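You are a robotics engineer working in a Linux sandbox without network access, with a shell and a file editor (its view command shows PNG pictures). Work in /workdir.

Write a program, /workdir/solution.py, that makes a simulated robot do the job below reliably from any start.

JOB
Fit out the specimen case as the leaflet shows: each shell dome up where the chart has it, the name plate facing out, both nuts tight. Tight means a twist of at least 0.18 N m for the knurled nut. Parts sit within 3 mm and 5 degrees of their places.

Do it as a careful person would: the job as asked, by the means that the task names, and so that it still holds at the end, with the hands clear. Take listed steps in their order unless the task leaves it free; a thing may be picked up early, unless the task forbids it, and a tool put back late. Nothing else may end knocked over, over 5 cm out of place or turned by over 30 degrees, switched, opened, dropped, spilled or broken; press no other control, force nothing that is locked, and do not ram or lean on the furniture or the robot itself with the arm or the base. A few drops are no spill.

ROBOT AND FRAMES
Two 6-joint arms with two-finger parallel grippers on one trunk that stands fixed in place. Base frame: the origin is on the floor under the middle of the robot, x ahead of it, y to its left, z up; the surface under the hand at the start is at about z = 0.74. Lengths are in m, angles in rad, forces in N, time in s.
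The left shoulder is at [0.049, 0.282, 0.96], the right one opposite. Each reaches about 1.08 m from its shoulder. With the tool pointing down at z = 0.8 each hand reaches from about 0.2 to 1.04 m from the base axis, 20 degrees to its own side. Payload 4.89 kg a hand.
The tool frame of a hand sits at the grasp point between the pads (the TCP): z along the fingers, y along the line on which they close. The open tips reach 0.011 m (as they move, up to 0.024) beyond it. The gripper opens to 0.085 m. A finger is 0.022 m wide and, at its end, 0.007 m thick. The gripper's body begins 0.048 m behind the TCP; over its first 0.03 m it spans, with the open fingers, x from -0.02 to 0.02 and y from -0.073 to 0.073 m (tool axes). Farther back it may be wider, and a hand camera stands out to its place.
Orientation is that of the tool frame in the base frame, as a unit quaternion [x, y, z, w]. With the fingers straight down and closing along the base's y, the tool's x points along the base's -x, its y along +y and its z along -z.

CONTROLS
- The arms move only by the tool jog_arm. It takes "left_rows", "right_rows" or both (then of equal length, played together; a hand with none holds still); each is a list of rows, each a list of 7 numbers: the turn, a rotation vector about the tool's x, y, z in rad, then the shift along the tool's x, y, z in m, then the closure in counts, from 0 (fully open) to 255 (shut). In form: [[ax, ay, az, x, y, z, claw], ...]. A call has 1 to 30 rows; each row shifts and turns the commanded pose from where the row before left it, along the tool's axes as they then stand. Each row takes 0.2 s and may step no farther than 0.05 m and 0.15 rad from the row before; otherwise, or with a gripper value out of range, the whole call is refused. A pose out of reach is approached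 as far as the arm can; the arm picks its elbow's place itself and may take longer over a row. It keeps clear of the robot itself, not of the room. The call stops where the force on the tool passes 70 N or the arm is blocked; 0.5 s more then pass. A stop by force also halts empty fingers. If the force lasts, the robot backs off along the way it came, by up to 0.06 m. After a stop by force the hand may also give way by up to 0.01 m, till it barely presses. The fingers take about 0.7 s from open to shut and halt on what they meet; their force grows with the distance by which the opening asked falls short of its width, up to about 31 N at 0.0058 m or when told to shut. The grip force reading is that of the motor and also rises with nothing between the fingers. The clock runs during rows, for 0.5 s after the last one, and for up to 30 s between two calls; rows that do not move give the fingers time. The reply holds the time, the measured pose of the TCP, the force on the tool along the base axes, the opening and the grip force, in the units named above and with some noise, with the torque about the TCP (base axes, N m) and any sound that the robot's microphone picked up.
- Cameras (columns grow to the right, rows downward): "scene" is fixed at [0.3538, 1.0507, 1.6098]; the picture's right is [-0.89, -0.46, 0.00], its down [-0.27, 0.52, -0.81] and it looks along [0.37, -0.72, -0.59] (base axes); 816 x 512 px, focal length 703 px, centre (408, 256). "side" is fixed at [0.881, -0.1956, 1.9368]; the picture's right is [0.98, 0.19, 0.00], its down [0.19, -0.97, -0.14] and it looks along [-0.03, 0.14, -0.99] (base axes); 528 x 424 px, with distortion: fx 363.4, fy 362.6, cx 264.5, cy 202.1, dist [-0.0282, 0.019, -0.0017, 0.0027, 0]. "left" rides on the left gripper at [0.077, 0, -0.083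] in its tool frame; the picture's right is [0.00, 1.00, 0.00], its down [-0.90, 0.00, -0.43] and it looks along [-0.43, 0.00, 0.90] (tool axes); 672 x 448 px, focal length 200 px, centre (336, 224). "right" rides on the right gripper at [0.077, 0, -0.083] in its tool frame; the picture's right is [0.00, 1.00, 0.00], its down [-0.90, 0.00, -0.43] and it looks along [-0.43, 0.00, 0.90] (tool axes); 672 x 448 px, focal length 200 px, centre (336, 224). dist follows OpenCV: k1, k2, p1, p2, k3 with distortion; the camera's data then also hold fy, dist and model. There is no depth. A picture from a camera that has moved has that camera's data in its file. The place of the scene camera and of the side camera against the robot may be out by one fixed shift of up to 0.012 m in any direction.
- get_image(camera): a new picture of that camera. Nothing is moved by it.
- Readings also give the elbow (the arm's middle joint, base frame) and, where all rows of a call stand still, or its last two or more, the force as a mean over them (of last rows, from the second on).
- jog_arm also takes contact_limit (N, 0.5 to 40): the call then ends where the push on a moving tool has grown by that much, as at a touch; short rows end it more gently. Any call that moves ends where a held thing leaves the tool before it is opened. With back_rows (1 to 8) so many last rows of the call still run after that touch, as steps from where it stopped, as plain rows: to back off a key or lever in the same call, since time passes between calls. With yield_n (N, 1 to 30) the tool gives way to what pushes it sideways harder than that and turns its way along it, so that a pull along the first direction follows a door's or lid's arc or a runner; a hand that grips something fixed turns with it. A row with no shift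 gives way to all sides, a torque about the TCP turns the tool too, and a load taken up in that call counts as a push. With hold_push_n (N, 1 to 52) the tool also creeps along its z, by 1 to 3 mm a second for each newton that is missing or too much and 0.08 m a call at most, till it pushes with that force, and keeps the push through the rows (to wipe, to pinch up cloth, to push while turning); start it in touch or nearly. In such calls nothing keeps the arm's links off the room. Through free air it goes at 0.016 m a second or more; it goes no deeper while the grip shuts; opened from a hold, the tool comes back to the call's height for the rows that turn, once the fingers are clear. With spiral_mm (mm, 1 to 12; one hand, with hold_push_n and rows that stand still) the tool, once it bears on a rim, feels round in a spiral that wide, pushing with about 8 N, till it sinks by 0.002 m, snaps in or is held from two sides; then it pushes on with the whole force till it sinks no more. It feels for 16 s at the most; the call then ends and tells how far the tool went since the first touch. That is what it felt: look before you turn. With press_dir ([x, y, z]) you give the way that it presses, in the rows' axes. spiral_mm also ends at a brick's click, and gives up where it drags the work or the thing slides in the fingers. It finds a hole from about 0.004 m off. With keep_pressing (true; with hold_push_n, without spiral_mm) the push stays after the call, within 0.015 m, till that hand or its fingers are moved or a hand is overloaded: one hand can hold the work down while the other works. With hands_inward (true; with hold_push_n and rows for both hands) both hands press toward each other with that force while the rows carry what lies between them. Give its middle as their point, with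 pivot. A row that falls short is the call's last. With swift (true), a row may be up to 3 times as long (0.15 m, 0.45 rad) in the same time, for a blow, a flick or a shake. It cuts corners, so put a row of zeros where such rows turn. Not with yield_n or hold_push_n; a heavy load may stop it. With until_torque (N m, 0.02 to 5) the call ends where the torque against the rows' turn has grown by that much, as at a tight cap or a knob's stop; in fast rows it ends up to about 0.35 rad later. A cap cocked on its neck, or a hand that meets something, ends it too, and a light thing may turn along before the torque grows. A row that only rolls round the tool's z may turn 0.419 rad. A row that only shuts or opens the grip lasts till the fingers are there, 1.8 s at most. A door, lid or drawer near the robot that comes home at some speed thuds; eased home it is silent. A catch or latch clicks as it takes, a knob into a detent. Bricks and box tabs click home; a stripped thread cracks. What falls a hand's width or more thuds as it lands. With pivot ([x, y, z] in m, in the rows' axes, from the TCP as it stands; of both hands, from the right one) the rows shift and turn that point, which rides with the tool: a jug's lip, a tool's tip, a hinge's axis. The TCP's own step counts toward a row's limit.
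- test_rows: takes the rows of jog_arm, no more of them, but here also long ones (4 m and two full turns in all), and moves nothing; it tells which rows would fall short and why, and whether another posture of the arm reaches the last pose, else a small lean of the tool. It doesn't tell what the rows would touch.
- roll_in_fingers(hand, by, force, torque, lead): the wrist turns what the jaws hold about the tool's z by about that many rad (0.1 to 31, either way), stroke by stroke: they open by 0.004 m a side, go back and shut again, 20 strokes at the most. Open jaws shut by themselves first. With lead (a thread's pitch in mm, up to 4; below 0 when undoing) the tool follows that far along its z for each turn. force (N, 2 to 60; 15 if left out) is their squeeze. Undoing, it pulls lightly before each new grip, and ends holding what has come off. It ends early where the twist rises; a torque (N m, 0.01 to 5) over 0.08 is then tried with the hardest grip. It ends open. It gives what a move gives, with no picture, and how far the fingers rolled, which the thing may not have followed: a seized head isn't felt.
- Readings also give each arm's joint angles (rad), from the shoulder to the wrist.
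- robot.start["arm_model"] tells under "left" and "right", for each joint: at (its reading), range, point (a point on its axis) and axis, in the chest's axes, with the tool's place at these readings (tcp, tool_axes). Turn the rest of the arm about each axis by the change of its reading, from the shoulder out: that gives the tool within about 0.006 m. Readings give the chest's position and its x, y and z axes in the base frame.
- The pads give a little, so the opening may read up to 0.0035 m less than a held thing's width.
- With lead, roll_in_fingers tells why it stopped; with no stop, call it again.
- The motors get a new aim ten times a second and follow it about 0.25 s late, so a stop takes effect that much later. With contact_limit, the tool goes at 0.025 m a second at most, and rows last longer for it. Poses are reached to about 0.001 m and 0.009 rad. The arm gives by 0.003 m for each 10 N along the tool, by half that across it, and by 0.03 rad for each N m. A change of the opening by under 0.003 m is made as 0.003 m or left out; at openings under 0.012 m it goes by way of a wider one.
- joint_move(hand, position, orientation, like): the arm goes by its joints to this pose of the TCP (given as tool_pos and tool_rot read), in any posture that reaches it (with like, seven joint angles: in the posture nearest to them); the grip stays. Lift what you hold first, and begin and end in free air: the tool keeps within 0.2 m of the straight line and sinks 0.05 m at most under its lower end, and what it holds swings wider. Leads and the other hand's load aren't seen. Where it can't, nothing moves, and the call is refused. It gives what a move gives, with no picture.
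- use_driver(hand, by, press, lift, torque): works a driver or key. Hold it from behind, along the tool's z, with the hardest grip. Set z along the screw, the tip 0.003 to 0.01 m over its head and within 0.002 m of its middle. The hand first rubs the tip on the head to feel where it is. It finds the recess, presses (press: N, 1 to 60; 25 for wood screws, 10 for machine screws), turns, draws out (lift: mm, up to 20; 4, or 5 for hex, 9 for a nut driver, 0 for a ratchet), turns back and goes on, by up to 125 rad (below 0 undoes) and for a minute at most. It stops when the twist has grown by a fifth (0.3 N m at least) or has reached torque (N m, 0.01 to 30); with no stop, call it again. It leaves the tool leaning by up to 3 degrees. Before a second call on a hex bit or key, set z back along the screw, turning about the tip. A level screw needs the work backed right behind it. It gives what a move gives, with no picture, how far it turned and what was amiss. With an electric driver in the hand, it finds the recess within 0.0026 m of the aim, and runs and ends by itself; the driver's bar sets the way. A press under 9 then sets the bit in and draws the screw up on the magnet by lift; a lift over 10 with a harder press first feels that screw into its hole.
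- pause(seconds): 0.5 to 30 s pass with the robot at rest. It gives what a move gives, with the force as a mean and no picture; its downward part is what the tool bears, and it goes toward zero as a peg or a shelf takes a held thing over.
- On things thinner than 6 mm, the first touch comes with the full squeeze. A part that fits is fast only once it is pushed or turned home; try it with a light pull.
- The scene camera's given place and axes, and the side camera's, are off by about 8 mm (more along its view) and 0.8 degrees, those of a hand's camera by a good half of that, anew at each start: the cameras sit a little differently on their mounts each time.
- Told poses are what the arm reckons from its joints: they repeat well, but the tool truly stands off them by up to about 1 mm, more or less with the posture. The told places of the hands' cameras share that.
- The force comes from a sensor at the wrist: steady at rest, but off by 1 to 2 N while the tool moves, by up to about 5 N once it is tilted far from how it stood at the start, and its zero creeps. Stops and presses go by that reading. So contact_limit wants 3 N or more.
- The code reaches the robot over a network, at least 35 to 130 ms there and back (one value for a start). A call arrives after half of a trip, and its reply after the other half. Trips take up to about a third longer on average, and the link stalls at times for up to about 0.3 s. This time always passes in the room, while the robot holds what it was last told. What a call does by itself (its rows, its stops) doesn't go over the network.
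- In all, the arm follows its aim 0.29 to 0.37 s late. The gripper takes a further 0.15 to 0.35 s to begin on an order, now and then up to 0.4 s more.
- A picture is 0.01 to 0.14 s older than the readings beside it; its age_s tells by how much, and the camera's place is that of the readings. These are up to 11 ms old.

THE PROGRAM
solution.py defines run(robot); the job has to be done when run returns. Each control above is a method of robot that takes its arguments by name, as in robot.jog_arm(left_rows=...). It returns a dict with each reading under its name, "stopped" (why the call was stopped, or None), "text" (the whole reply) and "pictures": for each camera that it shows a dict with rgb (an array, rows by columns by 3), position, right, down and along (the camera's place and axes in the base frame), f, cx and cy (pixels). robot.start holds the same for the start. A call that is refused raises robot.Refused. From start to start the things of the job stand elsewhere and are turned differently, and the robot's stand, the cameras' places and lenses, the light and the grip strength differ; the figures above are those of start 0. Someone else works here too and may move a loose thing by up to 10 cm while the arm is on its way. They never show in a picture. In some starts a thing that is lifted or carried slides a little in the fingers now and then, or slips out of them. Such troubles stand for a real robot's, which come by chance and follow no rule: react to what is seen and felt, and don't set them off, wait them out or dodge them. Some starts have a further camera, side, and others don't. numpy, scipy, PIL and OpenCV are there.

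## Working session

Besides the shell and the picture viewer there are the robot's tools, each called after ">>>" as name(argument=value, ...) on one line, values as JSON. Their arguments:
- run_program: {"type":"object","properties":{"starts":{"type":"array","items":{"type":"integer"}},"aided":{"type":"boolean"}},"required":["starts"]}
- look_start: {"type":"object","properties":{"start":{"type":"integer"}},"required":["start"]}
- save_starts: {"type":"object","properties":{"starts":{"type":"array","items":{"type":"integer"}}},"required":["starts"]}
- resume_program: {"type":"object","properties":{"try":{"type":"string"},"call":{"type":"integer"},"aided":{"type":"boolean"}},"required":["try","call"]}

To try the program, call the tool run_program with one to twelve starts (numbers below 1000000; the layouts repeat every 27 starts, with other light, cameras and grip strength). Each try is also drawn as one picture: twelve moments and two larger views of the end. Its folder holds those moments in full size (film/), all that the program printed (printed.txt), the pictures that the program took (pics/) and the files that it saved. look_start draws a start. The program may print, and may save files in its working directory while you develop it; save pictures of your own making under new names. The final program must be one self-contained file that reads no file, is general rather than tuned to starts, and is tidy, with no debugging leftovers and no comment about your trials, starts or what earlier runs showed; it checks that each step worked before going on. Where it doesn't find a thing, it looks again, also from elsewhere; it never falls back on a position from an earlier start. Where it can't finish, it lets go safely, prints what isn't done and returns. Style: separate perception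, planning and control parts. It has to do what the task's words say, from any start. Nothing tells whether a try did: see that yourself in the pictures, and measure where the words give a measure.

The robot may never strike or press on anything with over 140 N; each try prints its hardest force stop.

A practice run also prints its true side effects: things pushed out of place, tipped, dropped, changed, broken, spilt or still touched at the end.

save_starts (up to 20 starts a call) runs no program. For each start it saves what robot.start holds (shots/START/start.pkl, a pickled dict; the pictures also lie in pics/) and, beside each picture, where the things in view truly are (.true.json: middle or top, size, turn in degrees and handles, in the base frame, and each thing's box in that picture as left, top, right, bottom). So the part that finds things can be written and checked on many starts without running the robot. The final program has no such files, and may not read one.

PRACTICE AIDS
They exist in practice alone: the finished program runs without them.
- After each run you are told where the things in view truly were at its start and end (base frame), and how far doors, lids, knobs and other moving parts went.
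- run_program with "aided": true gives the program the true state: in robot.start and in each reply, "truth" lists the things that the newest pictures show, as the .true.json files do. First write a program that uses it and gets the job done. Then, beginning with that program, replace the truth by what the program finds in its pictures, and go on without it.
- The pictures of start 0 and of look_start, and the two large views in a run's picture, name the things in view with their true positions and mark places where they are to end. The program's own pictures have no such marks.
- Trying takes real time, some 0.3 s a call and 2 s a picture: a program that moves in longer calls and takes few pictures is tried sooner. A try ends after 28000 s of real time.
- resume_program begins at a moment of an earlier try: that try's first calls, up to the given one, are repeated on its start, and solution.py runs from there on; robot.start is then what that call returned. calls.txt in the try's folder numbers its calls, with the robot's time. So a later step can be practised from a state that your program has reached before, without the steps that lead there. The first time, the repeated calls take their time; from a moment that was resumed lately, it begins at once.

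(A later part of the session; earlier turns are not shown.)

```bash
cd /workdir/dev; cat src/g_job.py | sed -n 520,900p
```

```text
        self.pick_up(hand, piece, pinch)

    def take_from_cell(self, hand, shell):
        """Takes a shell, or, where a finger finds no room beside it, pushes it toward the middle of its cell."""
        pose = self.pieces[shell].pose
        cell = self.case.pose @ nearest_cell(inverse(self.case.pose) @ pose)
        pinch = cell_pinch(shell, pose, cell)
        if self.feel_down(hand, pinch, 0.036) < 0.0025:
            self.pick_up(hand, shell, pinch)
            return
        hand.rise(0.0004)
        hand.set_opening(np.clip(pinch.opening - 2 * distance(pose, pinch.settled), 0.013, pinch.opening - 0.004))
        hand.set_opening(pinch.opening)
        hand.rise(0.035)

    def carry_piece(self, hand, piece, end, via=()):
        hand.carry(end, low_way(hand.side, [hand.aim, *via, end], hand.in_hand, self.obstacles(piece)))

    def put_down(self, hand, pose, play=4.5 * MM):
        """Lowers the load until it bears, and opens the fingers by that much."""
        hand.touch(raised(pose, -0.004), 3)
        note("put", (hand.aim - pose)[2, 3] / MM + 4, hand.gap / MM)
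        hand.check_hold()
        hand.set_opening(hand.gap + play)
        hand.rise(0.035, 0.01)

    def set_aside(self, hand, piece, other, room=0.06):
        """Puts the piece that a hand holds where the other hand, which may be the same, can take it upright."""
        start = hand.load.pose
        spot = free_spot({hand.side, other.side}, start, self.obstacles(piece), room)
        pose = shifted(hand.pose, spot[:3, 3] - start[:3, 3])
        self.carry_piece(hand, piece, raised(pose, 0.02))
        self.put_down(hand, pose)

    def rake(self, hand, piece, start, end):
        """Draws a far piece over the table toward the robot."""
        hand.opening = RAKE_GAP
        hand.travel(raised(start, 0.03))
        short = hand.touch(raised(start, -0.004), 3)
        note("rake", short / MM, ps(start), ps(end))
        if short > 0.008:
            raise Trouble(f"the fingers met something behind the {piece.name}")
        hand.rise(0.0012)
        way = end[:3, 3] - start[:3, 3]
        short = hand.touch(shifted(hand.aim, way), 6, 0.005)
        self.pieces[piece].pose = shifted(self.pieces[piece].pose, way * (1 - (short + 0.006) / np.linalg.norm(way)))
        hand.go(shifted(hand.aim, -0.012 * way / np.linalg.norm(way)), step=0.005)

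    def hands_for(self, start, place):
        """The hand that takes a piece where it lies, and the hand that puts it in its place."""
        def cost(hands):
            taker, putter = hands
            parked = taker.aim[2, 3] > 0.97
            return (least_lean(taker.side, start) + 9 * least_lean(putter.side, place)
                    + 0.01 * (taker is not putter) + 0.001 * parked)

        return min(product((self.left, self.right), repeat=2), key=cost)

    def fetch(self, piece, place):
        """Sees to it that a piece lies in the case, or where a hand that reaches the place can take it upright."""
        for _ in range(5):
            hand, putter = self.hands_for(self.place_of(piece), place)
            self.sight(self.take_turn(hand), piece)
            pose = self.pieces[piece].pose
            far = least_lean(hand.side, pose) > 0
            if self.in_case(pose) or hand is putter and not far:
                return hand, putter
            lane = far and rake_way(hand.side, piece, pose, self.obstacles(piece))
            if lane:
                self.rake(hand, piece, *lane)
            else:
                self.take_piece(hand, piece)
                self.set_aside(hand, piece, putter)
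        raise Trouble(f"the {piece.name} could not be brought within reach")

    def take_shell(self, hand, shell):
        (self.take_from_cell if self.in_case(self.pieces[shell].pose) else self.take_piece)(hand, shell)

    def inspect(self, shell):
        """Looks at a shell on the open table from several sides. Returns its pose with its tilt."""
        place = self.pieces[shell].pose
        views = [self.look_from(self.left, look_pose("left", shifted(place, (dx, dy, 0)), 0.165))
                 for dx, dy in ((0, 0), (-0.02, 0.11), (-0.1, 0), (-0.02, -0.11))]
        pose = shell_attitude(views, shell, place)
        note("INSPECTED", shell.name, SPY[0].n, ps(place))
        note("attitude", shell.name, ps(pose), "tilt", tilt_of(pose) / DEG, self.true(shell, pose))
        return pose

    def turn_over(self, shell, grip):
        """Takes a shell by its rim with a leaning hand, and lets it go with the hand laid over the other way."""
        hand = self.left
        hand.opening = shell.length * MM + 0.01
        hand.travel(raised(grip, 0.035))
        if hand.touch(grip, 3) > 5 * MM:
            raise Trouble(f"the hand met something beside the {shell.name}")
        hand.rise(0.001)
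        hand.grasp(self.pieces[shell], 0.7 * shell.height * MM, OPEN)
        end = laying_pose(hand.pose, self.obstacles(shell))
        upright = [tool_pose(*pose[:2, 3], TABLE + 0.075, tool_yaw(pose)) for pose in (grip, end)]
        hand.carry(raised(end, 0.03), [raised(hand.aim, 0.03), *upright, raised(end, 0.045)])
        hand.touch(end, 3)
        note("laid", (hand.aim - end)[2, 3] / MM, hand.gap / MM)
        hand.check_hold()
        hand.set_opening(hand.gap + 0.02)
        hand.go(hand.aim @ flat(0.01, 0, 0, -0.04), raised(end, 0.06), raised(upright[1], 0.015), step=0.02)

    def right_shell(self, shell):
        """Sees to it that a shell that fell lies dome up on the table."""
        for _ in range(10):
            hand, _ = self.fetch(shell, flat(0.7, 0.5))
            grip, obstacles = None, self.obstacles(shell)
            if hand is self.left and clearance(self.pieces[shell].pose[None, :3, 3], obstacles)[0] > 0.04:
                pose = self.inspect(shell)
                if pose[2, 2] > 0.5:
                    self.fallen.remove(shell)
                    return
                grip = turning_grip(shell, pose, obstacles)
            if grip is not None:
                self.turn_over(shell, grip)
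                continue
            self.take_shell(hand, shell)
            if hand.load:
                self.set_aside(hand, shell, self.left, 0.15)
        raise Trouble(f"the {shell.name} could not be turned dome up")

    def tool_in_cell(self, hand, shell, slide):
        """The fingers open across an oblong shell; for a round one, along a diagonal or as they stand in the cell."""
        place, yaw = self.case.pose @ cell_seat(shell.name), tool_yaw(hand.aim)
        if shell.oblong:
            yaw += wrap(tool_yaw(hand.tool_at(place)) - yaw, np.pi)
        elif not slide:
            diagonals = wrap(yaw_of(self.case.pose) + np.array([DIAGONAL, -DIAGONAL]), np.pi)
            yaw = diagonals[abs(diagonals - yaw).argmin()]
        return tool_for(place, hand.in_hand, yaw if abs(yaw) < 110 * DEG else wrap(yaw, np.pi))

    def put_in_cell(self, hand, shell):
        slide = distance(hand.load.pose, self.case.pose @ cell_seat(shell.name)) < 0.025
        if slide:
            hand.rise(0.001)
            hand.touch(at_height(self.tool_in_cell(hand, shell, slide), hand.aim[2, 3]), 4)
        else:
            above = CASE_TOP - CASE_FLOOR + 0.008
            over = raised(self.tool_in_cell(hand, shell, slide), above)
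            self.carry_piece(hand, shell, over, lane_to(over, hand.aim, self.case.pose))
            self.refit(self.case, hand.look(), self.seated)
            hand.go(raised(self.tool_in_cell(hand, shell, slide), above - 0.004))
        self.put_down(hand, self.tool_in_cell(hand, shell, slide), (3.4 if shell.oblong else 4.5) * MM)

    def place_shell(self, shell, allowance):
        """The allowance, a share of the job's tolerance, grows with each correction. Two sightings are averaged."""
        seat = cell_seat(shell.name)
        if shell in self.fallen:
            self.right_shell(shell)
        for leniency in (0, 0, 0.1, 0.2, 0.4, 0.8):
            hand, putter = self.fetch(shell, self.case.pose @ seat)
            pose = self.pieces[shell].pose
            off = misplacement(shell, pose, self.case.pose @ seat)
            if shell in self.accepted:
                off = (off + self.accepted.pop(shell)) / 2
            if off < allowance + leniency:
                self.accepted[shell] = off
                if off > 1:
                    print(f"The {shell.name} lies a little off its place.")
                return
            self.take_shell(hand, shell)
            if not hand.load:
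                continue
            if hand is putter and (not shell.oblong or hand.gap < (shell.width + 1.5) * MM):
                self.put_in_cell(hand, shell)
            else:
                self.set_aside(hand, shell, putter)
        raise Trouble(f"the {shell.name} didn't come to its place")

    # ---- Lid and nuts

    def fit_lid(self):
        seat = inverse(self.case.pose) @ squared(self.case.pose @ SEAT_LID)
        hand = self.grip_knob(self.case.pose @ seat)
        hand.go(pulled_in("right", raised(hand.aim, 0.02)), step=0.01)
        self.lid.freedom = LID_IN_FINGERS
        for radius in (2.2 * MM, 3 * MM, 3 * MM):
            hand.carry(raised(hand.tool_at(self.case.pose @ seat), STUD_TOP - CASE_TOP + 0.006))
            self.line_up(hand, seat, 0.7 * MM)
            hand.touch(raised(hand.aim, TABLE + STUD_TOP - 0.0015 - self.lid.pose[2, 3]), 3, 0.001)
            hand.go(*spiral(hand.aim, radius, 3 * MM))
            hand.touch(raised(hand.aim, -0.02), 8)
            hand.check_hold()
            note("lid", ps(inverse(self.case.pose @ seat) @ self.lid.pose))
            if self.lid.pose[2, 3] < TABLE + CASE_TOP + 2.5 * MM:
                hand.set_opening(0.04)
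                hand.rise(0.03)
                self.lid.pose, self.case.shape = self.case.pose @ seat, SHUT_CASE
                return
        raise Trouble("the lid didn't go down over the studs")

    def follow_case(self, view):
        """Finds the shut case again, and its lid with it."""
        self.refit(self.case, view)
        self.lid.pose = squared(self.case.pose @ SEAT_LID)

    def nut_seat(self, nut):
        return sorted(SEAT_NUTS, key=lambda seat: -(self.case.pose @ seat)[1, 3])[NUTS.index(nut)]

    def start_nut(self, nut):
        """Sets a nut on its stud, and keeps hold of it."""
        seat = self.nut_seat(nut)
        hand, _ = self.fetch(nut, self.case.pose @ seat)
        self.take_piece(hand, nut)
        above = at_height(seat, STUD_TOP + 0.006)
        over = raised(tool_for(self.case.pose @ above, hand.in_hand, 0), 0.01)
        self.carry_piece(hand, nut, over, lane_to(over, hand.aim, self.case.pose))
        self.follow_case(hand.look())
        hand.go(tool_for(self.case.pose @ above, hand.in_hand, 0))
        hand.touch(raised(hand.aim, -0.015), 3, 0.001)
        for radius in (2 * MM, 3.5 * MM, 3.5 * MM, None):
            hand.check_hold()
            note("nut", ps(inverse(self.case.pose @ seat) @ hand.load.pose))
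            sunk = TABLE + STUD_TOP - hand.load.pose[2, 3]
            if sunk > 3.5 * MM:
                return hand
            if not radius or sunk < -1.3 * MM:
                break
            hand.go(*spiral(hand.aim, radius, 1.5 * MM))
            hand.touch(raised(hand.aim, -0.009), 3, 0.001)
        self.set_aside(hand, nut, hand)
        raise Trouble("a nut didn't go onto its stud")

    def regrip_nut(self, nut):
        seat = self.nut_seat(nut)
        hand = self.take_turn(self.hands_for(self.case.pose @ seat, self.case.pose @ seat)[1])
        self.follow_case(self.look_from(hand, look_pose(hand.side, self.case.pose @ seat, 0.2)))
        self.pieces[nut].pose = raised(self.case.pose @ seat, self.on_studs[nut])
        grip = flat(*self.pieces[nut].pose[:2, 3], 0, self.pieces[nut].pose[2, 3]) @ grip_at(0, 0, 2 * MM, 0, 0, 0.026)
        hand.opening = 0.038
        hand.travel(raised(grip, 0.025))
        hand.touch(grip)
        hand.grasp(self.pieces[nut], 20 * MM, 30 * MM)
        return hand

    def fit_nut(self, nut):
        hand = self.regrip_nut(nut) if nut in self.on_studs else self.start_nut(nut)
        self.on_studs[nut], torque = 0.0, nut_torque(hand.squeeze)
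        tight = any(hand.screw(31, 1.0, torque) for _ in range(4))
        hand.unwind()
        if torque < MOST_TORQUE:
            hand.set_opening(0)
            hand.move(hand.aim @ flat(0, 0, 0.3), step=0.005, until_torque=MOST_TORQUE)
            hand.set_opening(0.036)
        probe = self.case.pose @ self.nut_seat(nut) @ grip_at(0, 0, NUT_HEIGHT, -yaw_of(self.case.pose), 0, 0.015)
        hand.rise(0.025)
        hand.set_opening(0.015)
        proud = self.on_studs[nut] = hand.touch(raised(probe, -0.006), 3) - 6 * MM
        hand.rise(0.03)
        note("proud", proud / MM, tight)
        if proud < -4 * MM:
            del self.on_studs[nut], self.pieces[nut]
            raise Trouble("a nut is not on its stud")
        if proud > 2.5 * MM or not tight:
            raise Trouble("a nut is not tight on the lid")

    def slide_case(self, place):
        """Slides the shut case by the knob of its lid."""
        target = squared(place @ SEAT_LID)
        hand = self.grip_knob(target)
        before = self.lid.pose
        hand.move(hand.tool_at(target), step=0.005, contact_limit=15)
        hand.set_opening(0.04)
        hand.rise(0.03)
        self.lid.pose = at_height(levelled(self.lid.pose), target[2, 3])
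        self.case.pose = self.lid.pose @ inverse(before) @ self.case.pose

    def bring_studs_near(self):
        place = studs_in_reach(self.case.pose, [self.pieces[nut] for nut in NUTS if nut in self.pieces])
        note("studs", ps(self.case.pose), ps(place))
        if distance(place, self.case.pose) > MM:
            self.slide_case(place)
            self.follow_case(self.look_from(self.right, look_pose("right", self.case.pose, 0.24)))

    # ---- The whole job

    def carry_off(self, hand, sway=0.0):
        """Takes a hand's load over a free part of the table; a strip stays within the right hand's reach."""
        self.take_turn(hand)
        obstacles, options = [body for body in self.obstacles() if body is not hand.load], []
        sides = {hand.side, "right"} if hand.load in self.strips else {hand.side}
        for yaw in (tool_yaw(hand.aim), 0, 45 * DEG, -45 * DEG):
            tool = tool_pose(0, 0, TABLE + 0.075, yaw) @ nudge((0, 0, 0, sway, 0, 0))
            extent = apply(tool @ hand.in_hand, np.linspace(*hand.load.shape.boxes[0], 9))
            spot = (*free_spot(sides, hand.aim, obstacles, 0.06, extent)[:2, 3], 0)
            options.append((min(clearance(extent + spot, obstacles).min(), 0.045), shifted(tool, spot)))
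        hand.carry(max(options, key=itemgetter(0))[1])

    def set_down(self, hand):
        hand.touch(raised(hand.aim, -0.08), 3)
        hand.set_opening(hand.gap + 0.006)

    def let_go(self):
        """Sets down what a hand still holds, and draws both hands back."""
        for hand in sorted((self.left, self.right), key=lambda hand: hand.pinching):
            if hand.opening == 0:
                hand.set_opening(0)
            if hand.load not in (None, self.case, self.lid):
                with suppress(Trouble):
                    self.carry_off(hand)
            if hand.pinching:
                self.set_down(hand)
            elif hand.opening == 0:
                self.fallen |= {piece for piece, body in self.pieces.items() if body is hand.last_load
                                and (body.pose - self.on_ground(body.pose))[2, 3] > 0.012}
            back = hand.aim @ flat(0, 0, 0, -0.03 * (hand.aim[2, 3] < 0.9))
            hand.move(*(pulled_in(hand.side, at_height(back, max(z, back[2, 3]))) for z in (0, CLEAR_Z)))

    def attempt(self, name, step, *arguments):
        try:
            step(*arguments)
        except (Trouble, ValueError) as trouble:
            print(f"{name}: {trouble}")
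            note(traceback.format_exc() if isinstance(trouble, ValueError) else None)
            self.let_go()
            return False
        note(self.checkpoint(name))
        return True

    def finish(self, steps):
        """Tries each step, and comes back to those that failed. Returns the names of those that stay undone."""
        for _ in range(5):
            steps = [step for step in steps if not (self.attempt(*step) or self.attempt(*step))]
        return [step[0] for step in steps]

    def stages(self):
        """The stages of the job in their order, each as a function that lists its steps."""
        def shells(what, allowance):
            return [(f"{what} {shell.name}", self.place_shell, shell, allowance)
                    for shell in filling_order(self.case.pose, self.pieces)]

        return {
            "finding the things": lambda: [("survey", self.survey)],
            "bringing the case within reach": lambda: [("case", self.bring_case_near)],
            "calibrating": lambda: [("left camera", self.recalibrate, self.left),
                                    ("right camera", self.recalibrate, self.right)],
            "finding the loose things": lambda: [("search for the nuts", self.search, NUTS),
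                                                 ("search for the shells", self.search, list(SHELLS.values()))],
            "the long divider": lambda: [("long divider", self.fit_long)],
            **{f"short divider {k + 1}": lambda k=k: [(f"short divider {k + 1}", self.fit_short, k)] for k in range(4)},
            "the shells": lambda: shells("placing the", 0.82),
            "the name plate": lambda: [("name plate", self.fit_plate)],
            "checking the shells": lambda: shells("checking the", 1.0),
            "the lid": lambda: [("lid", self.fit_lid)],
            "bringing the studs within reach": lambda: [("studs", self.bring_studs_near)],
            "the nuts": lambda: [(nut.name, self.fit_nut, nut) for nut in NUTS],
            "putting the case back": lambda: [("finished case", self.slide_case, self.case_start)]}


def run(robot):
    job = Job(robot)
    stages = job.stages()
    for number, steps in enumerate(stages.values()):
        undone = job.finish(steps())
        if undone:
            print(f"Not done: {', '.join(undone)}. Not begun: {', '.join(list(stages)[number + 1:]) or 'nothing'}.")
            break
    else:
        print("The case is fitted out.")
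    job.finish([(f"parking the {hand.side} hand", job.park, hand) for hand in (job.left, job.right)])
```

```bash
cd /workdir/dev; cat dr.py; grep -n "paua" ../runs/044_start275/log.txt | cut -c1-260 | head -60
```

```text
from off import *
import re
def drops(pat='029'):
    out=[]
    for run in sorted(glob.glob(f'/workdir/runs/{pat}*'),key=lambda r:int(r.split('start')[1])):
        sh={}
        for l in open(run+'/log.txt'):
            m=re.match(r'\s+# SHOT (\w+) (\d+)',l)
            if m: sh.setdefault(m[1],[]).append(int(m[2]))
        for tag,ns in sh.items(): out.append((run,tag,ns,pickle.load(open(run+f'/drop_{tag}.pkl','rb'))))
    return out
def WV(run,n):
    d=pickle.load(open(run+f'/v{n:04d}.pkl','rb'));c=Camera();c.mount=d['mount']
    Rc=d['tool'][:3,:3]@CAMERA_MOUNT[:3,:3]
    v=View(dict(rgb=d['rgb'],right=Rc[:,0],down=Rc[:,1],along=Rc[:,2],f=200.1,cx=336,cy=224),c,d['tool'][:3,3],d['gap']);v.truth=d['truth'];return v
if __name__=='__main__':
    ims=[]
    for i,(run,tag,ns,d) in enumerate(drops()):
        v=WV(run,ns[0]);name={'0':'long divider','5':'name plate'}.get(tag,'short divider')
        T=min((t for t in v.truth if t['name']==name),key=lambda t:np.hypot(*(np.array(t['centre'][:2])-d[0][:2,3]))+.02*abs(wrap(t['yaw']*DEG-yaw_of(d[0]),np.pi)),default=None)
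        if T: print(i,run.split('_')[-1],tag,'from',ps(d[0]),'moved',np.round((np.array(T['centre'])-np.r_[d[0][:2,3],TABLE])*1e3),'dyaw %.0f'%(wrap(T['yaw']*DEG-yaw_of(d[0]))/DEG),'tilt',T['tilt'],T['foot_top_z'])
        u=v.project(np.r_[d[0][:2,3],.76]).astype(int)
        im=cv2.getRectSubPix(v.rgb[:,:,::-1].astype(np.uint8),(220,170),(float(u[0]),float(u[1])))[::-1,::-1]
        im=cv2.resize(np.ascontiguousarray(im),None,fx=1.5,fy=1.5,interpolation=cv2.INTER_CUBIC);cv2.putText(im,f'{i}',(3,18),0,.7,(0,0,255),2);ims.append(im)
    sheet(ims,6)
96:   # found False fan scallop (800.0 270.0 740.0 yaw 0.00) young paua (876.0 190.0 740.0 yaw 0.00) rock mussel (958.0 206.0 740.0 yaw 0.00) ribbed cockle (644.0 166.0 740.0 yaw 0.00) sea urchin (870.0 96.0 740.0 yaw 0.00) spotted cowrie (730.0 190.0 740.0 ya
258:   # sight young paua 0.02 (873.7 188.5 740.0 yaw 141.68) 1.58 in case (317.1 -160.0 0.0 yaw 51.09) TRUE (317.6 -160.4 0.0 yaw -126.59) tilt 0
266:   #! placing the young paua: the left hand was stopped in row 22 (left hand): the held thing left the tool; the commanded pose is now the measured one
275:   # sight young paua 0.02 (815.8 -82.6 748.0 yaw 104.36) 1.07 in case (46.7 -99.6 8.0 yaw 13.62) TRUE (47.4 -97.8 -1.0 yaw -165.74) tilt 16
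278:   # sight young paua 0.02 (816.1 -82.6 749.1 yaw 106.88) 1.38 in case (46.7 -99.9 9.1 yaw 16.14) TRUE (47.4 -97.8 -1.0 yaw -165.74) tilt 16
282:   #! placing the young paua: the fingers met something beside the young paua
605:   # sight young paua 0.02 (786.9 -60.2 740.0 yaw 90.00) 0.00 in case (69.8 -70.9 0.0 yaw -0.41) TRUE (47.9 -97.8 -1.0 yaw -165.41) tilt 16
606:   # sight young paua 0.11 (851.7 -193.4 740.0 yaw 168.00) 0.00 in case (-63.8 -134.7 0.0 yaw 77.59) TRUE (47.9 -97.8 -1.0 yaw -165.41) tilt 16
607:   #! placing the young paua: the young paua is not where it was
629:   # found True young paua (698.0 588.0 740.0 yaw 0.00)
632:   # sight young paua 0.02 (733.6 598.4 740.0 yaw 12.00) 0.00 in case (728.8 -22.2 0.0 yaw -78.41) TRUE (47.9 -97.8 -1.0 yaw -165.41) tilt 16
633:   # sight young paua 0.11 (800.5 540.1 740.0 yaw 29.21) 0.50 in case (670.1 -88.7 0.0 yaw -61.20) TRUE (47.9 -97.8 -1.0 yaw -165.41) tilt 16
636:   # sight young paua 0.02 (780.9 550.5 740.0 yaw 126.00) 0.00 in case (680.6 -69.2 0.0 yaw 35.59) TRUE (47.9 -97.8 -1.0 yaw -165.41) tilt 16
637:   # sight young paua 0.11 (748.1 608.9 740.0 yaw 122.42) 0.61 in case (739.2 -36.8 0.0 yaw 32.01) TRUE (47.9 -97.8 -1.0 yaw -165.41) tilt 16
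640:   # sight young paua 0.02 (740.5 632.5 740.0 yaw 0.00) 0.00 in case (762.9 -29.4 0.0 yaw -90.41) TRUE (47.9 -97.8 -1.0 yaw -165.41) tilt 16
641:   # sight young paua 0.11 (879.4 562.3 740.0 yaw 46.47) 0.52 in case (691.7 -167.8 0.0 yaw -43.94) TRUE (47.9 -97.8 -1.0 yaw -165.41) tilt 16
644:   # sight young paua 0.02 (906.6 602.7 740.0 yaw 162.00) 0.00 in case (731.9 -195.3 0.0 yaw 71.59) TRUE (47.9 -97.8 -1.0 yaw -165.41) tilt 16
645:   # sight young paua 0.11 (960.1 613.3 740.0 yaw 48.98) 0.62 in case (742.2 -248.8 0.0 yaw -41.42) TRUE (47.9 -97.8 -1.0 yaw -165.41) tilt 16
646:   #! placing the young paua: the young paua is not where it was
668:   # found True young paua (698.0 588.0 740.0 yaw 0.00)
671:   # sight young paua 0.02 (715.6 621.2 740.0 yaw 12.00) 0.00 in case (751.8 -4.4 0.0 yaw -78.41) TRUE (47.9 -97.8 -1.0 yaw -165.41) tilt 16
672:   # sight young paua 0.11 (815.2 618.8 740.0 yaw 48.00) 0.00 in case (748.7 -104.0 0.0 yaw -42.41) TRUE (47.9 -97.8 -1.0 yaw -165.41) tilt 16
673:   #! placing the young paua: the young paua is not where it was
695:   # found True young paua (670.0 534.0 740.0 yaw 0.00)
698:   # sight young paua 0.02 (668.4 580.4 740.0 yaw 66.00) 0.00 in case (711.3 43.1 0.0 yaw -24.41) TRUE (47.9 -97.8 -1.0 yaw -165.41) tilt 16
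699:   # sight young paua 0.11 (679.3 608.1 740.0 yaw 77.28) 0.76 in case (738.9 32.1 0.0 yaw -13.13) TRUE (47.9 -97.8 -1.0 yaw -165.41) tilt 16
702:   # sight young paua 0.02 (693.9 562.4 740.0 yaw 22.42) 0.37 in case (693.1 17.7 0.0 yaw -67.99) TRUE (47.9 -97.8 -1.0 yaw -165.41) tilt 16
703:   # sight young paua 0.11 (693.9 562.4 740.0 yaw 22.42) 0.67 in case (693.1 17.7 0.0 yaw -67.99) TRUE (47.9 -97.8 -1.0 yaw -165.41) tilt 16
706:   # sight young paua 0.02 (725.9 551.2 740.0 yaw 168.00) 0.00 in case (681.7 -14.2 0.0 yaw 77.59) TRUE (47.9 -97.8 -1.0 yaw -165.41) tilt 16
707:   # sight young paua 0.11 (698.6 614.4 740.0 yaw 146.64) 0.59 in case (745.1 12.7 0.0 yaw 56.23) TRUE (47.9 -97.8 -1.0 yaw -165.41) tilt 16
710:   # sight young paua 0.02 (705.4 633.2 740.0 yaw 162.00) 0.00 in case (763.9 5.7 0.0 yaw 71.59) TRUE (47.9 -97.8 -1.0 yaw -165.41) tilt 16
711:   # sight young paua 0.11 (699.7 563.9 749.1 yaw 22.88) 0.66 in case (694.6 11.9 9.1 yaw -67.53) TRUE (47.9 -97.8 -1.0 yaw -165.41) tilt 16
712:   #! placing the young paua: the young paua is not where it was
734:   # found True young paua (668.0 534.0 740.0 yaw 0.00)
737:   # sight young paua 0.02 (709.6 551.6 740.0 yaw 66.00) 0.00 in case (682.2 2.1 0.0 yaw -24.41) TRUE (47.9 -97.8 -1.0 yaw -165.41) tilt 16
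738:   # sight young paua 0.11 (678.7 607.9 740.0 yaw 81.84) 0.78 in case (738.8 32.6 0.0 yaw -8.57) TRUE (47.9 -97.8 -1.0 yaw -165.41) tilt 16
741:   # sight young paua 0.02 (694.0 562.4 740.0 yaw 22.05) 0.36 in case (693.1 17.6 0.0 yaw -68.36) TRUE (47.9 -97.8 -1.0 yaw -165.41) tilt 16
742:   # sight young paua 0.11 (694.0 562.4 740.0 yaw 22.05) 0.67 in case (693.1 17.6 0.0 yaw -68.36) TRUE (47.9 -97.8 -1.0 yaw -165.41) tilt 16
745:   # sight young paua 0.02 (726.0 552.4 740.0 yaw 174.00) 0.00 in case (682.9 -14.3 0.0 yaw 83.59) TRUE (47.9 -97.8 -1.0 yaw -165.41) tilt 16
746:   # sight young paua 0.11 (809.4 611.1 749.1 yaw 32.71) 0.51 in case (741.0 -98.1 9.1 yaw -57.70) TRUE (47.9 -97.8 -1.0 yaw -165.41) tilt 16
749:   # sight young paua 0.02 (768.2 610.7 740.0 yaw 108.00) 0.00 in case (740.9 -56.9 0.0 yaw 17.59) TRUE (47.9 -97.8 -1.0 yaw -165.41) tilt 16
750:   # sight young paua 0.11 (755.6 563.6 740.0 yaw 29.54) 0.47 in case (693.9 -43.9 0.0 yaw -60.86) TRUE (47.9 -97.8 -1.0 yaw -165.41) tilt 16
751:   #! placing the young paua: the young paua is not where it was
773:   # found True young paua (668.0 534.0 740.0 yaw 0.00)
776:   # sight young paua 0.02 (650.8 550.4 740.0 yaw 126.00) 0.00 in case (681.4 60.9 0.0 yaw 35.59) TRUE (47.9 -97.8 -1.0 yaw -165.41) tilt 16
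777:   # sight young paua 0.11 (677.7 607.5 740.0 yaw 86.82) 0.75 in case (738.4 33.7 0.0 yaw -3.59) TRUE (47.9 -97.8 -1.0 yaw -165.41) tilt 16
780:   # sight young paua 0.02 (692.1 565.1 749.1 yaw 22.28) 0.38 in case (695.9 19.5 9.1 yaw -68.13) TRUE (47.9 -97.8 -1.0 yaw -165.41) tilt 16
781:   # sight young paua 0.11 (692.6 562.6 740.0 yaw 23.48) 0.66 in case (693.3 19.0 0.0 yaw -66.93) TRUE (47.9 -97.8 -1.0 yaw -165.41) tilt 16
784:   # sight young paua 0.02 (730.6 552.6 740.0 yaw 12.00) 0.00 in case (683.0 -18.9 0.0 yaw -78.41) TRUE (47.9 -97.8 -1.0 yaw -165.41) tilt 16
785:   # sight young paua 0.11 (697.9 614.6 740.0 yaw 146.20) 0.61 in case (745.3 13.4 0.0 yaw 55.79) TRUE (47.9 -97.8 -1.0 yaw -165.41) tilt 16
788:   # sight young paua 0.02 (705.9 633.4 740.0 yaw 174.00) 0.00 in case (764.0 5.2 0.0 yaw 83.59) TRUE (47.9 -97.8 -1.0 yaw -165.41) tilt 16
789:   # sight young paua 0.11 (699.6 561.1 740.0 yaw 23.15) 0.71 in case (691.8 12.0 0.0 yaw -67.26) TRUE (47.9 -97.8 -1.0 yaw -165.41) tilt 16
790:   #! placing the young paua: the young paua is not where it was
812:   # found True young paua (668.0 534.0 740.0 yaw 0.00)
815:   # sight young paua 0.02 (679.6 567.2 740.0 yaw 84.00) 0.00 in case (698.0 32.0 0.0 yaw -6.41) TRUE (47.9 -97.8 -1.0 yaw -165.41) tilt 16
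816:   # sight young paua 0.11 (677.1 607.3 740.0 yaw 85.14) 0.78 in case (738.1 34.3 0.0 yaw -5.27) TRUE (47.9 -97.8 -1.0 yaw -165.41) tilt 16
819:   # sight young paua 0.02 (691.6 564.7 749.1 yaw 16.08) 0.38 in case (695.4 20.0 9.1 yaw -74.33) TRUE (47.9 -97.8 -1.0 yaw -165.41) tilt 16
820:   # sight young paua 0.11 (692.0 561.9 740.0 yaw 21.62) 0.65 in case (692.6 19.6 0.0 yaw -68.79) TRUE (47.9 -97.8 -1.0 yaw -165.41) tilt 16
823:   # sight young paua 0.02 (725.2 575.9 740.0 yaw 42.00) 0.00 in case (706.4 -13.7 0.0 yaw -48.41) TRUE (47.9 -97.8 -1.0 yaw -165.41) tilt 16
824:   # sight young paua 0.11 (696.8 614.0 740.0 yaw 143.99) 0.60 in case (744.7 14.5 0.0 yaw 53.58) TRUE (47.9 -97.8 -1.0 yaw -165.41) tilt 16
```

```bash
cd /workdir/dev; cat src/b_things.py | sed -n 1,190p
```

```text
# ======================================================================================
# The things of the job. Each has its frame in the middle of its underside, x along it.
# ======================================================================================


@dataclass(eq=False)
class Shape:
    """Sample points on the edges of a thing, and boxes that hide what is behind them."""
    points: np.ndarray
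    tangents: np.ndarray
    boxes: np.ndarray


def line(start, end, spacing=5.0):
    start, end = np.array(start, float), np.array(end, float)
    length = np.linalg.norm(end - start)
    count = max(2, round(length / spacing))
    share = (np.arange(count)[:, None] + 0.5) / count
    return start + share * (end - start), np.tile((end - start) / length, (count, 1))


def ring(centre, radius, count):
    angle = np.arange(count) * 2 * np.pi / count
    cos, sin = np.cos(angle), np.sin(angle)
    return np.array(centre) + radius * np.c_[cos, sin, 0 * cos], np.c_[-sin, cos, 0 * cos]


def shape_from_mm(edges, boxes=()):
    return Shape(np.vstack([e[0] for e in edges]) * MM, np.vstack([e[1] for e in edges]),
                 np.array(boxes, float).reshape(-1, 2, 3) * MM)


def case_shape():
    """The front, which bears the holder of the name plate, is at -y."""
    edges = []
    for s in (1, -1):
        edges += [line((-184, s * 79.5, 38), (184, s * 79.5, 38), 7),
                  line((s * 184, -79.5, 38), (s * 184, 79.5, 38), 6)]
        for z in (38, 8):
            edges += [line((x - 26, s * 68.5, z), (x + 26, s * 68.5, z), 8) for x in range(-130, 131, 65)]
            edges += [line((s * 160, y - 28, z), (s * 160, y + 28, z), 7) for y in (-35, 35)]
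        for x in SHORT_SLOTS_MM:
            edges.append(line((x - 2, s * 73, 38), (x + 2, s * 73, 38)))
            for side in (x - 3, x + 3):
                edges += [line((side, s * 69.5, 38), (side, s * 72, 38)),
                          line((side, s * 68.5, 35), (side, s * 68.5, 11), 8)]
        edges.append(line((s * 164.5, -2, 38), (s * 164.5, 2, 38)))
        for side in (-3, 3):
            edges += [line((s * 161, side, 38), (s * 163.5, side, 38)),
                      line((s * 160, side, 35), (s * 160, side, 11), 8)]
    walls = [((-184, 68.5, 0), (184, 79.5, 38)), ((-184, -79.5, 0), (184, -68.5, 38)),
             ((160, -79.5, 0), (184, 79.5, 38)), ((-184, -79.5, 0), (-160, 79.5, 38))]
    return shape_from_mm(edges, walls)


def lid_shape():
    edges = [ring((0, 0, 24.5), 11, 24)]
    for s in (1, -1):
        edges += [line((-181.5, s * y, 7.9), (181.5, s * y, 7.9), 8) for y in (67.5, 77.5)]
        edges += [line((x, s * 68.5, 7.9), (x, s * 76.5, 7.9), 2) for x in (-181.5, 181.5)]
        edges += [ring((s * 174, 0, 4.4), 7.8, 24), ring((s * 174, 0, 4.4), 3.5, 12)]
    rails = [((-181.5, 67.5, 0), (181.5, 77.5, 7.9)), ((-181.5, -77.5, 0), (181.5, -67.5, 7.9))]
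    return shape_from_mm(edges, rails)


def strip_shape(length, thickness, height, notches=()):
    """A divider or the name plate, standing on its edge; its top face is what is looked for."""
    half, side = length / 2, thickness / 2
    ends = [-half] + [x + d for x in notches for d in (-3, 3)] + [half]
    edges = [line((x, -side + 0.8, height), (x, side - 0.8, height), 0.6) for x in ends]
    edges += [line((x, -side + 0.8, 0), (x, side - 0.8, 0), 1.2) for x in (-half, half)]
    for start, end in zip(ends[::2], ends[1::2]):
        edges += [line((start + 1, y, height), (end - 1, y, height), 3) for y in (-side, side)]
    return shape_from_mm(edges, [((-half, -side, 0), (half, side, height))])


def nut_shape():
    return shape_from_mm([ring((0, 0, 15.5), 11.7, 32), ring((0, 0, 15.5), 3, 16)])


SHORT_SLOTS_MM = (-97.5, -32.5, 32.5, 97.5)
CASE, LID, NUT = case_shape(), lid_shape(), nut_shape()
LONG_DIVIDER = strip_shape(328, 5, 26, SHORT_SLOTS_MM)
SHORT_DIVIDER = strip_shape(145, 5, 26)
PLATE = strip_shape(60, 4, 28)

CELL_HALF = np.array([30, 33]) * MM
CASE_FLOOR, CASE_TOP, STUD_TOP = 8 * MM, 38 * MM, 54 * MM
GLASS_TOP, RACK_TOP, KNOB_MIDDLE = 4 * MM, 8 * MM, np.array([0, 0, 17 * MM])
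DIVIDER_HEIGHT, PLATE_HEIGHT, NUT_HEIGHT = 26 * MM, 28 * MM, 15.5 * MM

# How the parts stand in their rack, whose x runs along the long divider. The plate's text faces its -y.
RACK_LONG = flat(0, 0, 0, 8 * MM)
RACK_SHORTS = [flat(x * MM, -106 * MM, -90 * DEG, 8 * MM) for x in (-6.5, 35.5, 77.5, 119.5)]
RACK_PLATE = flat(-70.5 * MM, -105 * MM, -90 * DEG, 8 * MM)

# Where the parts belong, in the frame of the case.
SEAT_LONG = flat(0, 0, 0, CASE_FLOOR)
SEAT_SHORTS = [flat(x * MM, 0, 90 * DEG, CASE_FLOOR) for x in SHORT_SLOTS_MM]
SEAT_PLATE = flat(0, -82 * MM, 0, 8 * MM)
SEAT_LID = flat(0, 0, 0, CASE_TOP)
SEAT_NUTS = [flat(x * MM, 0, 0, CASE_TOP + 4.4 * MM) for x in (174, -174)]


def joined(*parts):
    """One shape made of shapes at poses that are square to each other."""
    return Shape(np.vstack([apply(pose, shape.points) for shape, pose in parts]),
                 np.vstack([shape.tangents @ pose[:3, :3].T for shape, pose in parts]),
                 np.vstack([np.sort(apply(pose, shape.boxes), axis=1) for shape, pose in parts]))


SHUT_CASE = joined((CASE, np.eye(4)), (LID, SEAT_LID), (LONG_DIVIDER, SEAT_LONG),
                   *((SHORT_DIVIDER, seat) for seat in SEAT_SHORTS))


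@dataclass(frozen=True)
class Piece:
    """A small loose thing. Sizes in mm; the colour is lightness, redness and yellowness against the table."""
    name: str
    length: float
    width: float
    height: float
    colour: tuple
    arms: int = 0

    @property
    def oblong(self):
        return self.length > 1.2 * self.width

    @property
    def bulk(self):
        return solid((-self.length / 2, self.length / 2, -self.length / 2, self.length / 2, self.height))

    def outline(self, scale=1.0, count=60):
        angle = np.arange(count) * 2 * np.pi / count
        swell = 0.82 + 0.20 * np.cos(self.arms * angle) if self.arms else 1.0
        return np.c_[self.length * np.cos(angle) * swell, self.width * np.sin(angle) * swell] * scale * MM / 2

    def dome(self):
        """Points all over a shell, whose outline shrinks toward the top."""
        return np.vstack([np.c_[self.outline(np.cos(angle), 30), np.full(30, self.height * MM * np.sin(angle))]
                          for angle in np.linspace(0, 85, 7) * DEG])


SHELLS = {shell.name: shell for shell in (
    Piece("fan scallop", 36, 36, 12, (0.2, 0.25, -0.09)),
    Piece("young paua", 48, 34, 14, (-0.55, -1.3, -0.92)),
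    Piece("rock mussel", 50, 24, 14, (-0.82, -0.27, -0.84)),
    Piece("ribbed cockle", 33, 33, 16, (0.36, -0.05, -0.06)),
    Piece("sea urchin", 36, 36, 21, (-0.33, -0.27, 0.1)),
    Piece("spotted cowrie", 40, 27, 19, (-0.7, 0.21, 0.38)),
    Piece("turban snail", 32, 32, 24, (-1.25, -0.06, -0.02)),
    Piece("violet snail", 31, 31, 21, (-0.42, 0.27, -0.64)),
    Piece("cushion star", 42, 42, 12, (-0.38, 0.42, 0.8), arms=5),
    Piece("wedge clam", 44, 29, 14, (0.0, -0.02, 0.62)))}

NUTS = [Piece(f"{which} nut", 26, 26, 15.5, (-0.3, 0.35, 1.2)) for which in ("first", "second")]

# The chart, as seen from the front of the case: back row, then front row.
CHART = (("fan scallop", "young paua", "rock mussel", "ribbed cockle", "sea urchin"),
         ("spotted cowrie", "turban snail", "violet snail", "cushion star", "wedge clam"))


def cell_seat(name):
    """Where a shell belongs in the case. As in the chart, the oblong ones lie along the case."""
    row = 0 if name in CHART[0] else 1
    return flat((CHART[row].index(name) - 2) * 65 * MM, (35.5 - 71 * row) * MM, 0, CASE_FLOOR)


def nearest_cell(pose):
    """The middle of the cell in which a pose lies; both are in the frame of the case."""
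    return rigid(position=min(map(cell_seat, SHELLS), key=lambda seat: distance(seat, pose))[:3, 3])


def solid(*blocks):
    """The room that a thing takes up, as blocks (x0, x1, y0, y1, height) in mm."""
    boxes = [[(x0, y0, 0), (x1, y1, height)] for x0, x1, y0, y1, height in blocks]
    return Shape(np.zeros((0, 3)), np.zeros((0, 3)), np.array(boxes) * MM)


CASE_BULK = solid((-184, 184, -82, 82, 38), (-34, 34, -87, -82, 34))
STUDS_BULK = solid((-187, -161, -13, 13, 54), (161, 187, -13, 13, 54))
LID_BULK = solid((-182, 182, -78, 78, 25))
ON_THE_GLASS = ((-182, 182, -78, -67, 8), (-182, 182, 67, 78, 8), (-11, 11, -11, 11, 25),
                (-182, -166, -8, 8, 20), (166, 182, -8, 8, 20))
LID_FITTINGS, LID_RELIEF = solid(*ON_THE_GLASS), solid((-182, 182, -78, 78, 4), *ON_THE_GLASS)
RACK_BULK = solid((-100, 150, -180, 25, 8))
FINGER_BULK = solid((-11, 11, -7, 7, 60))
```

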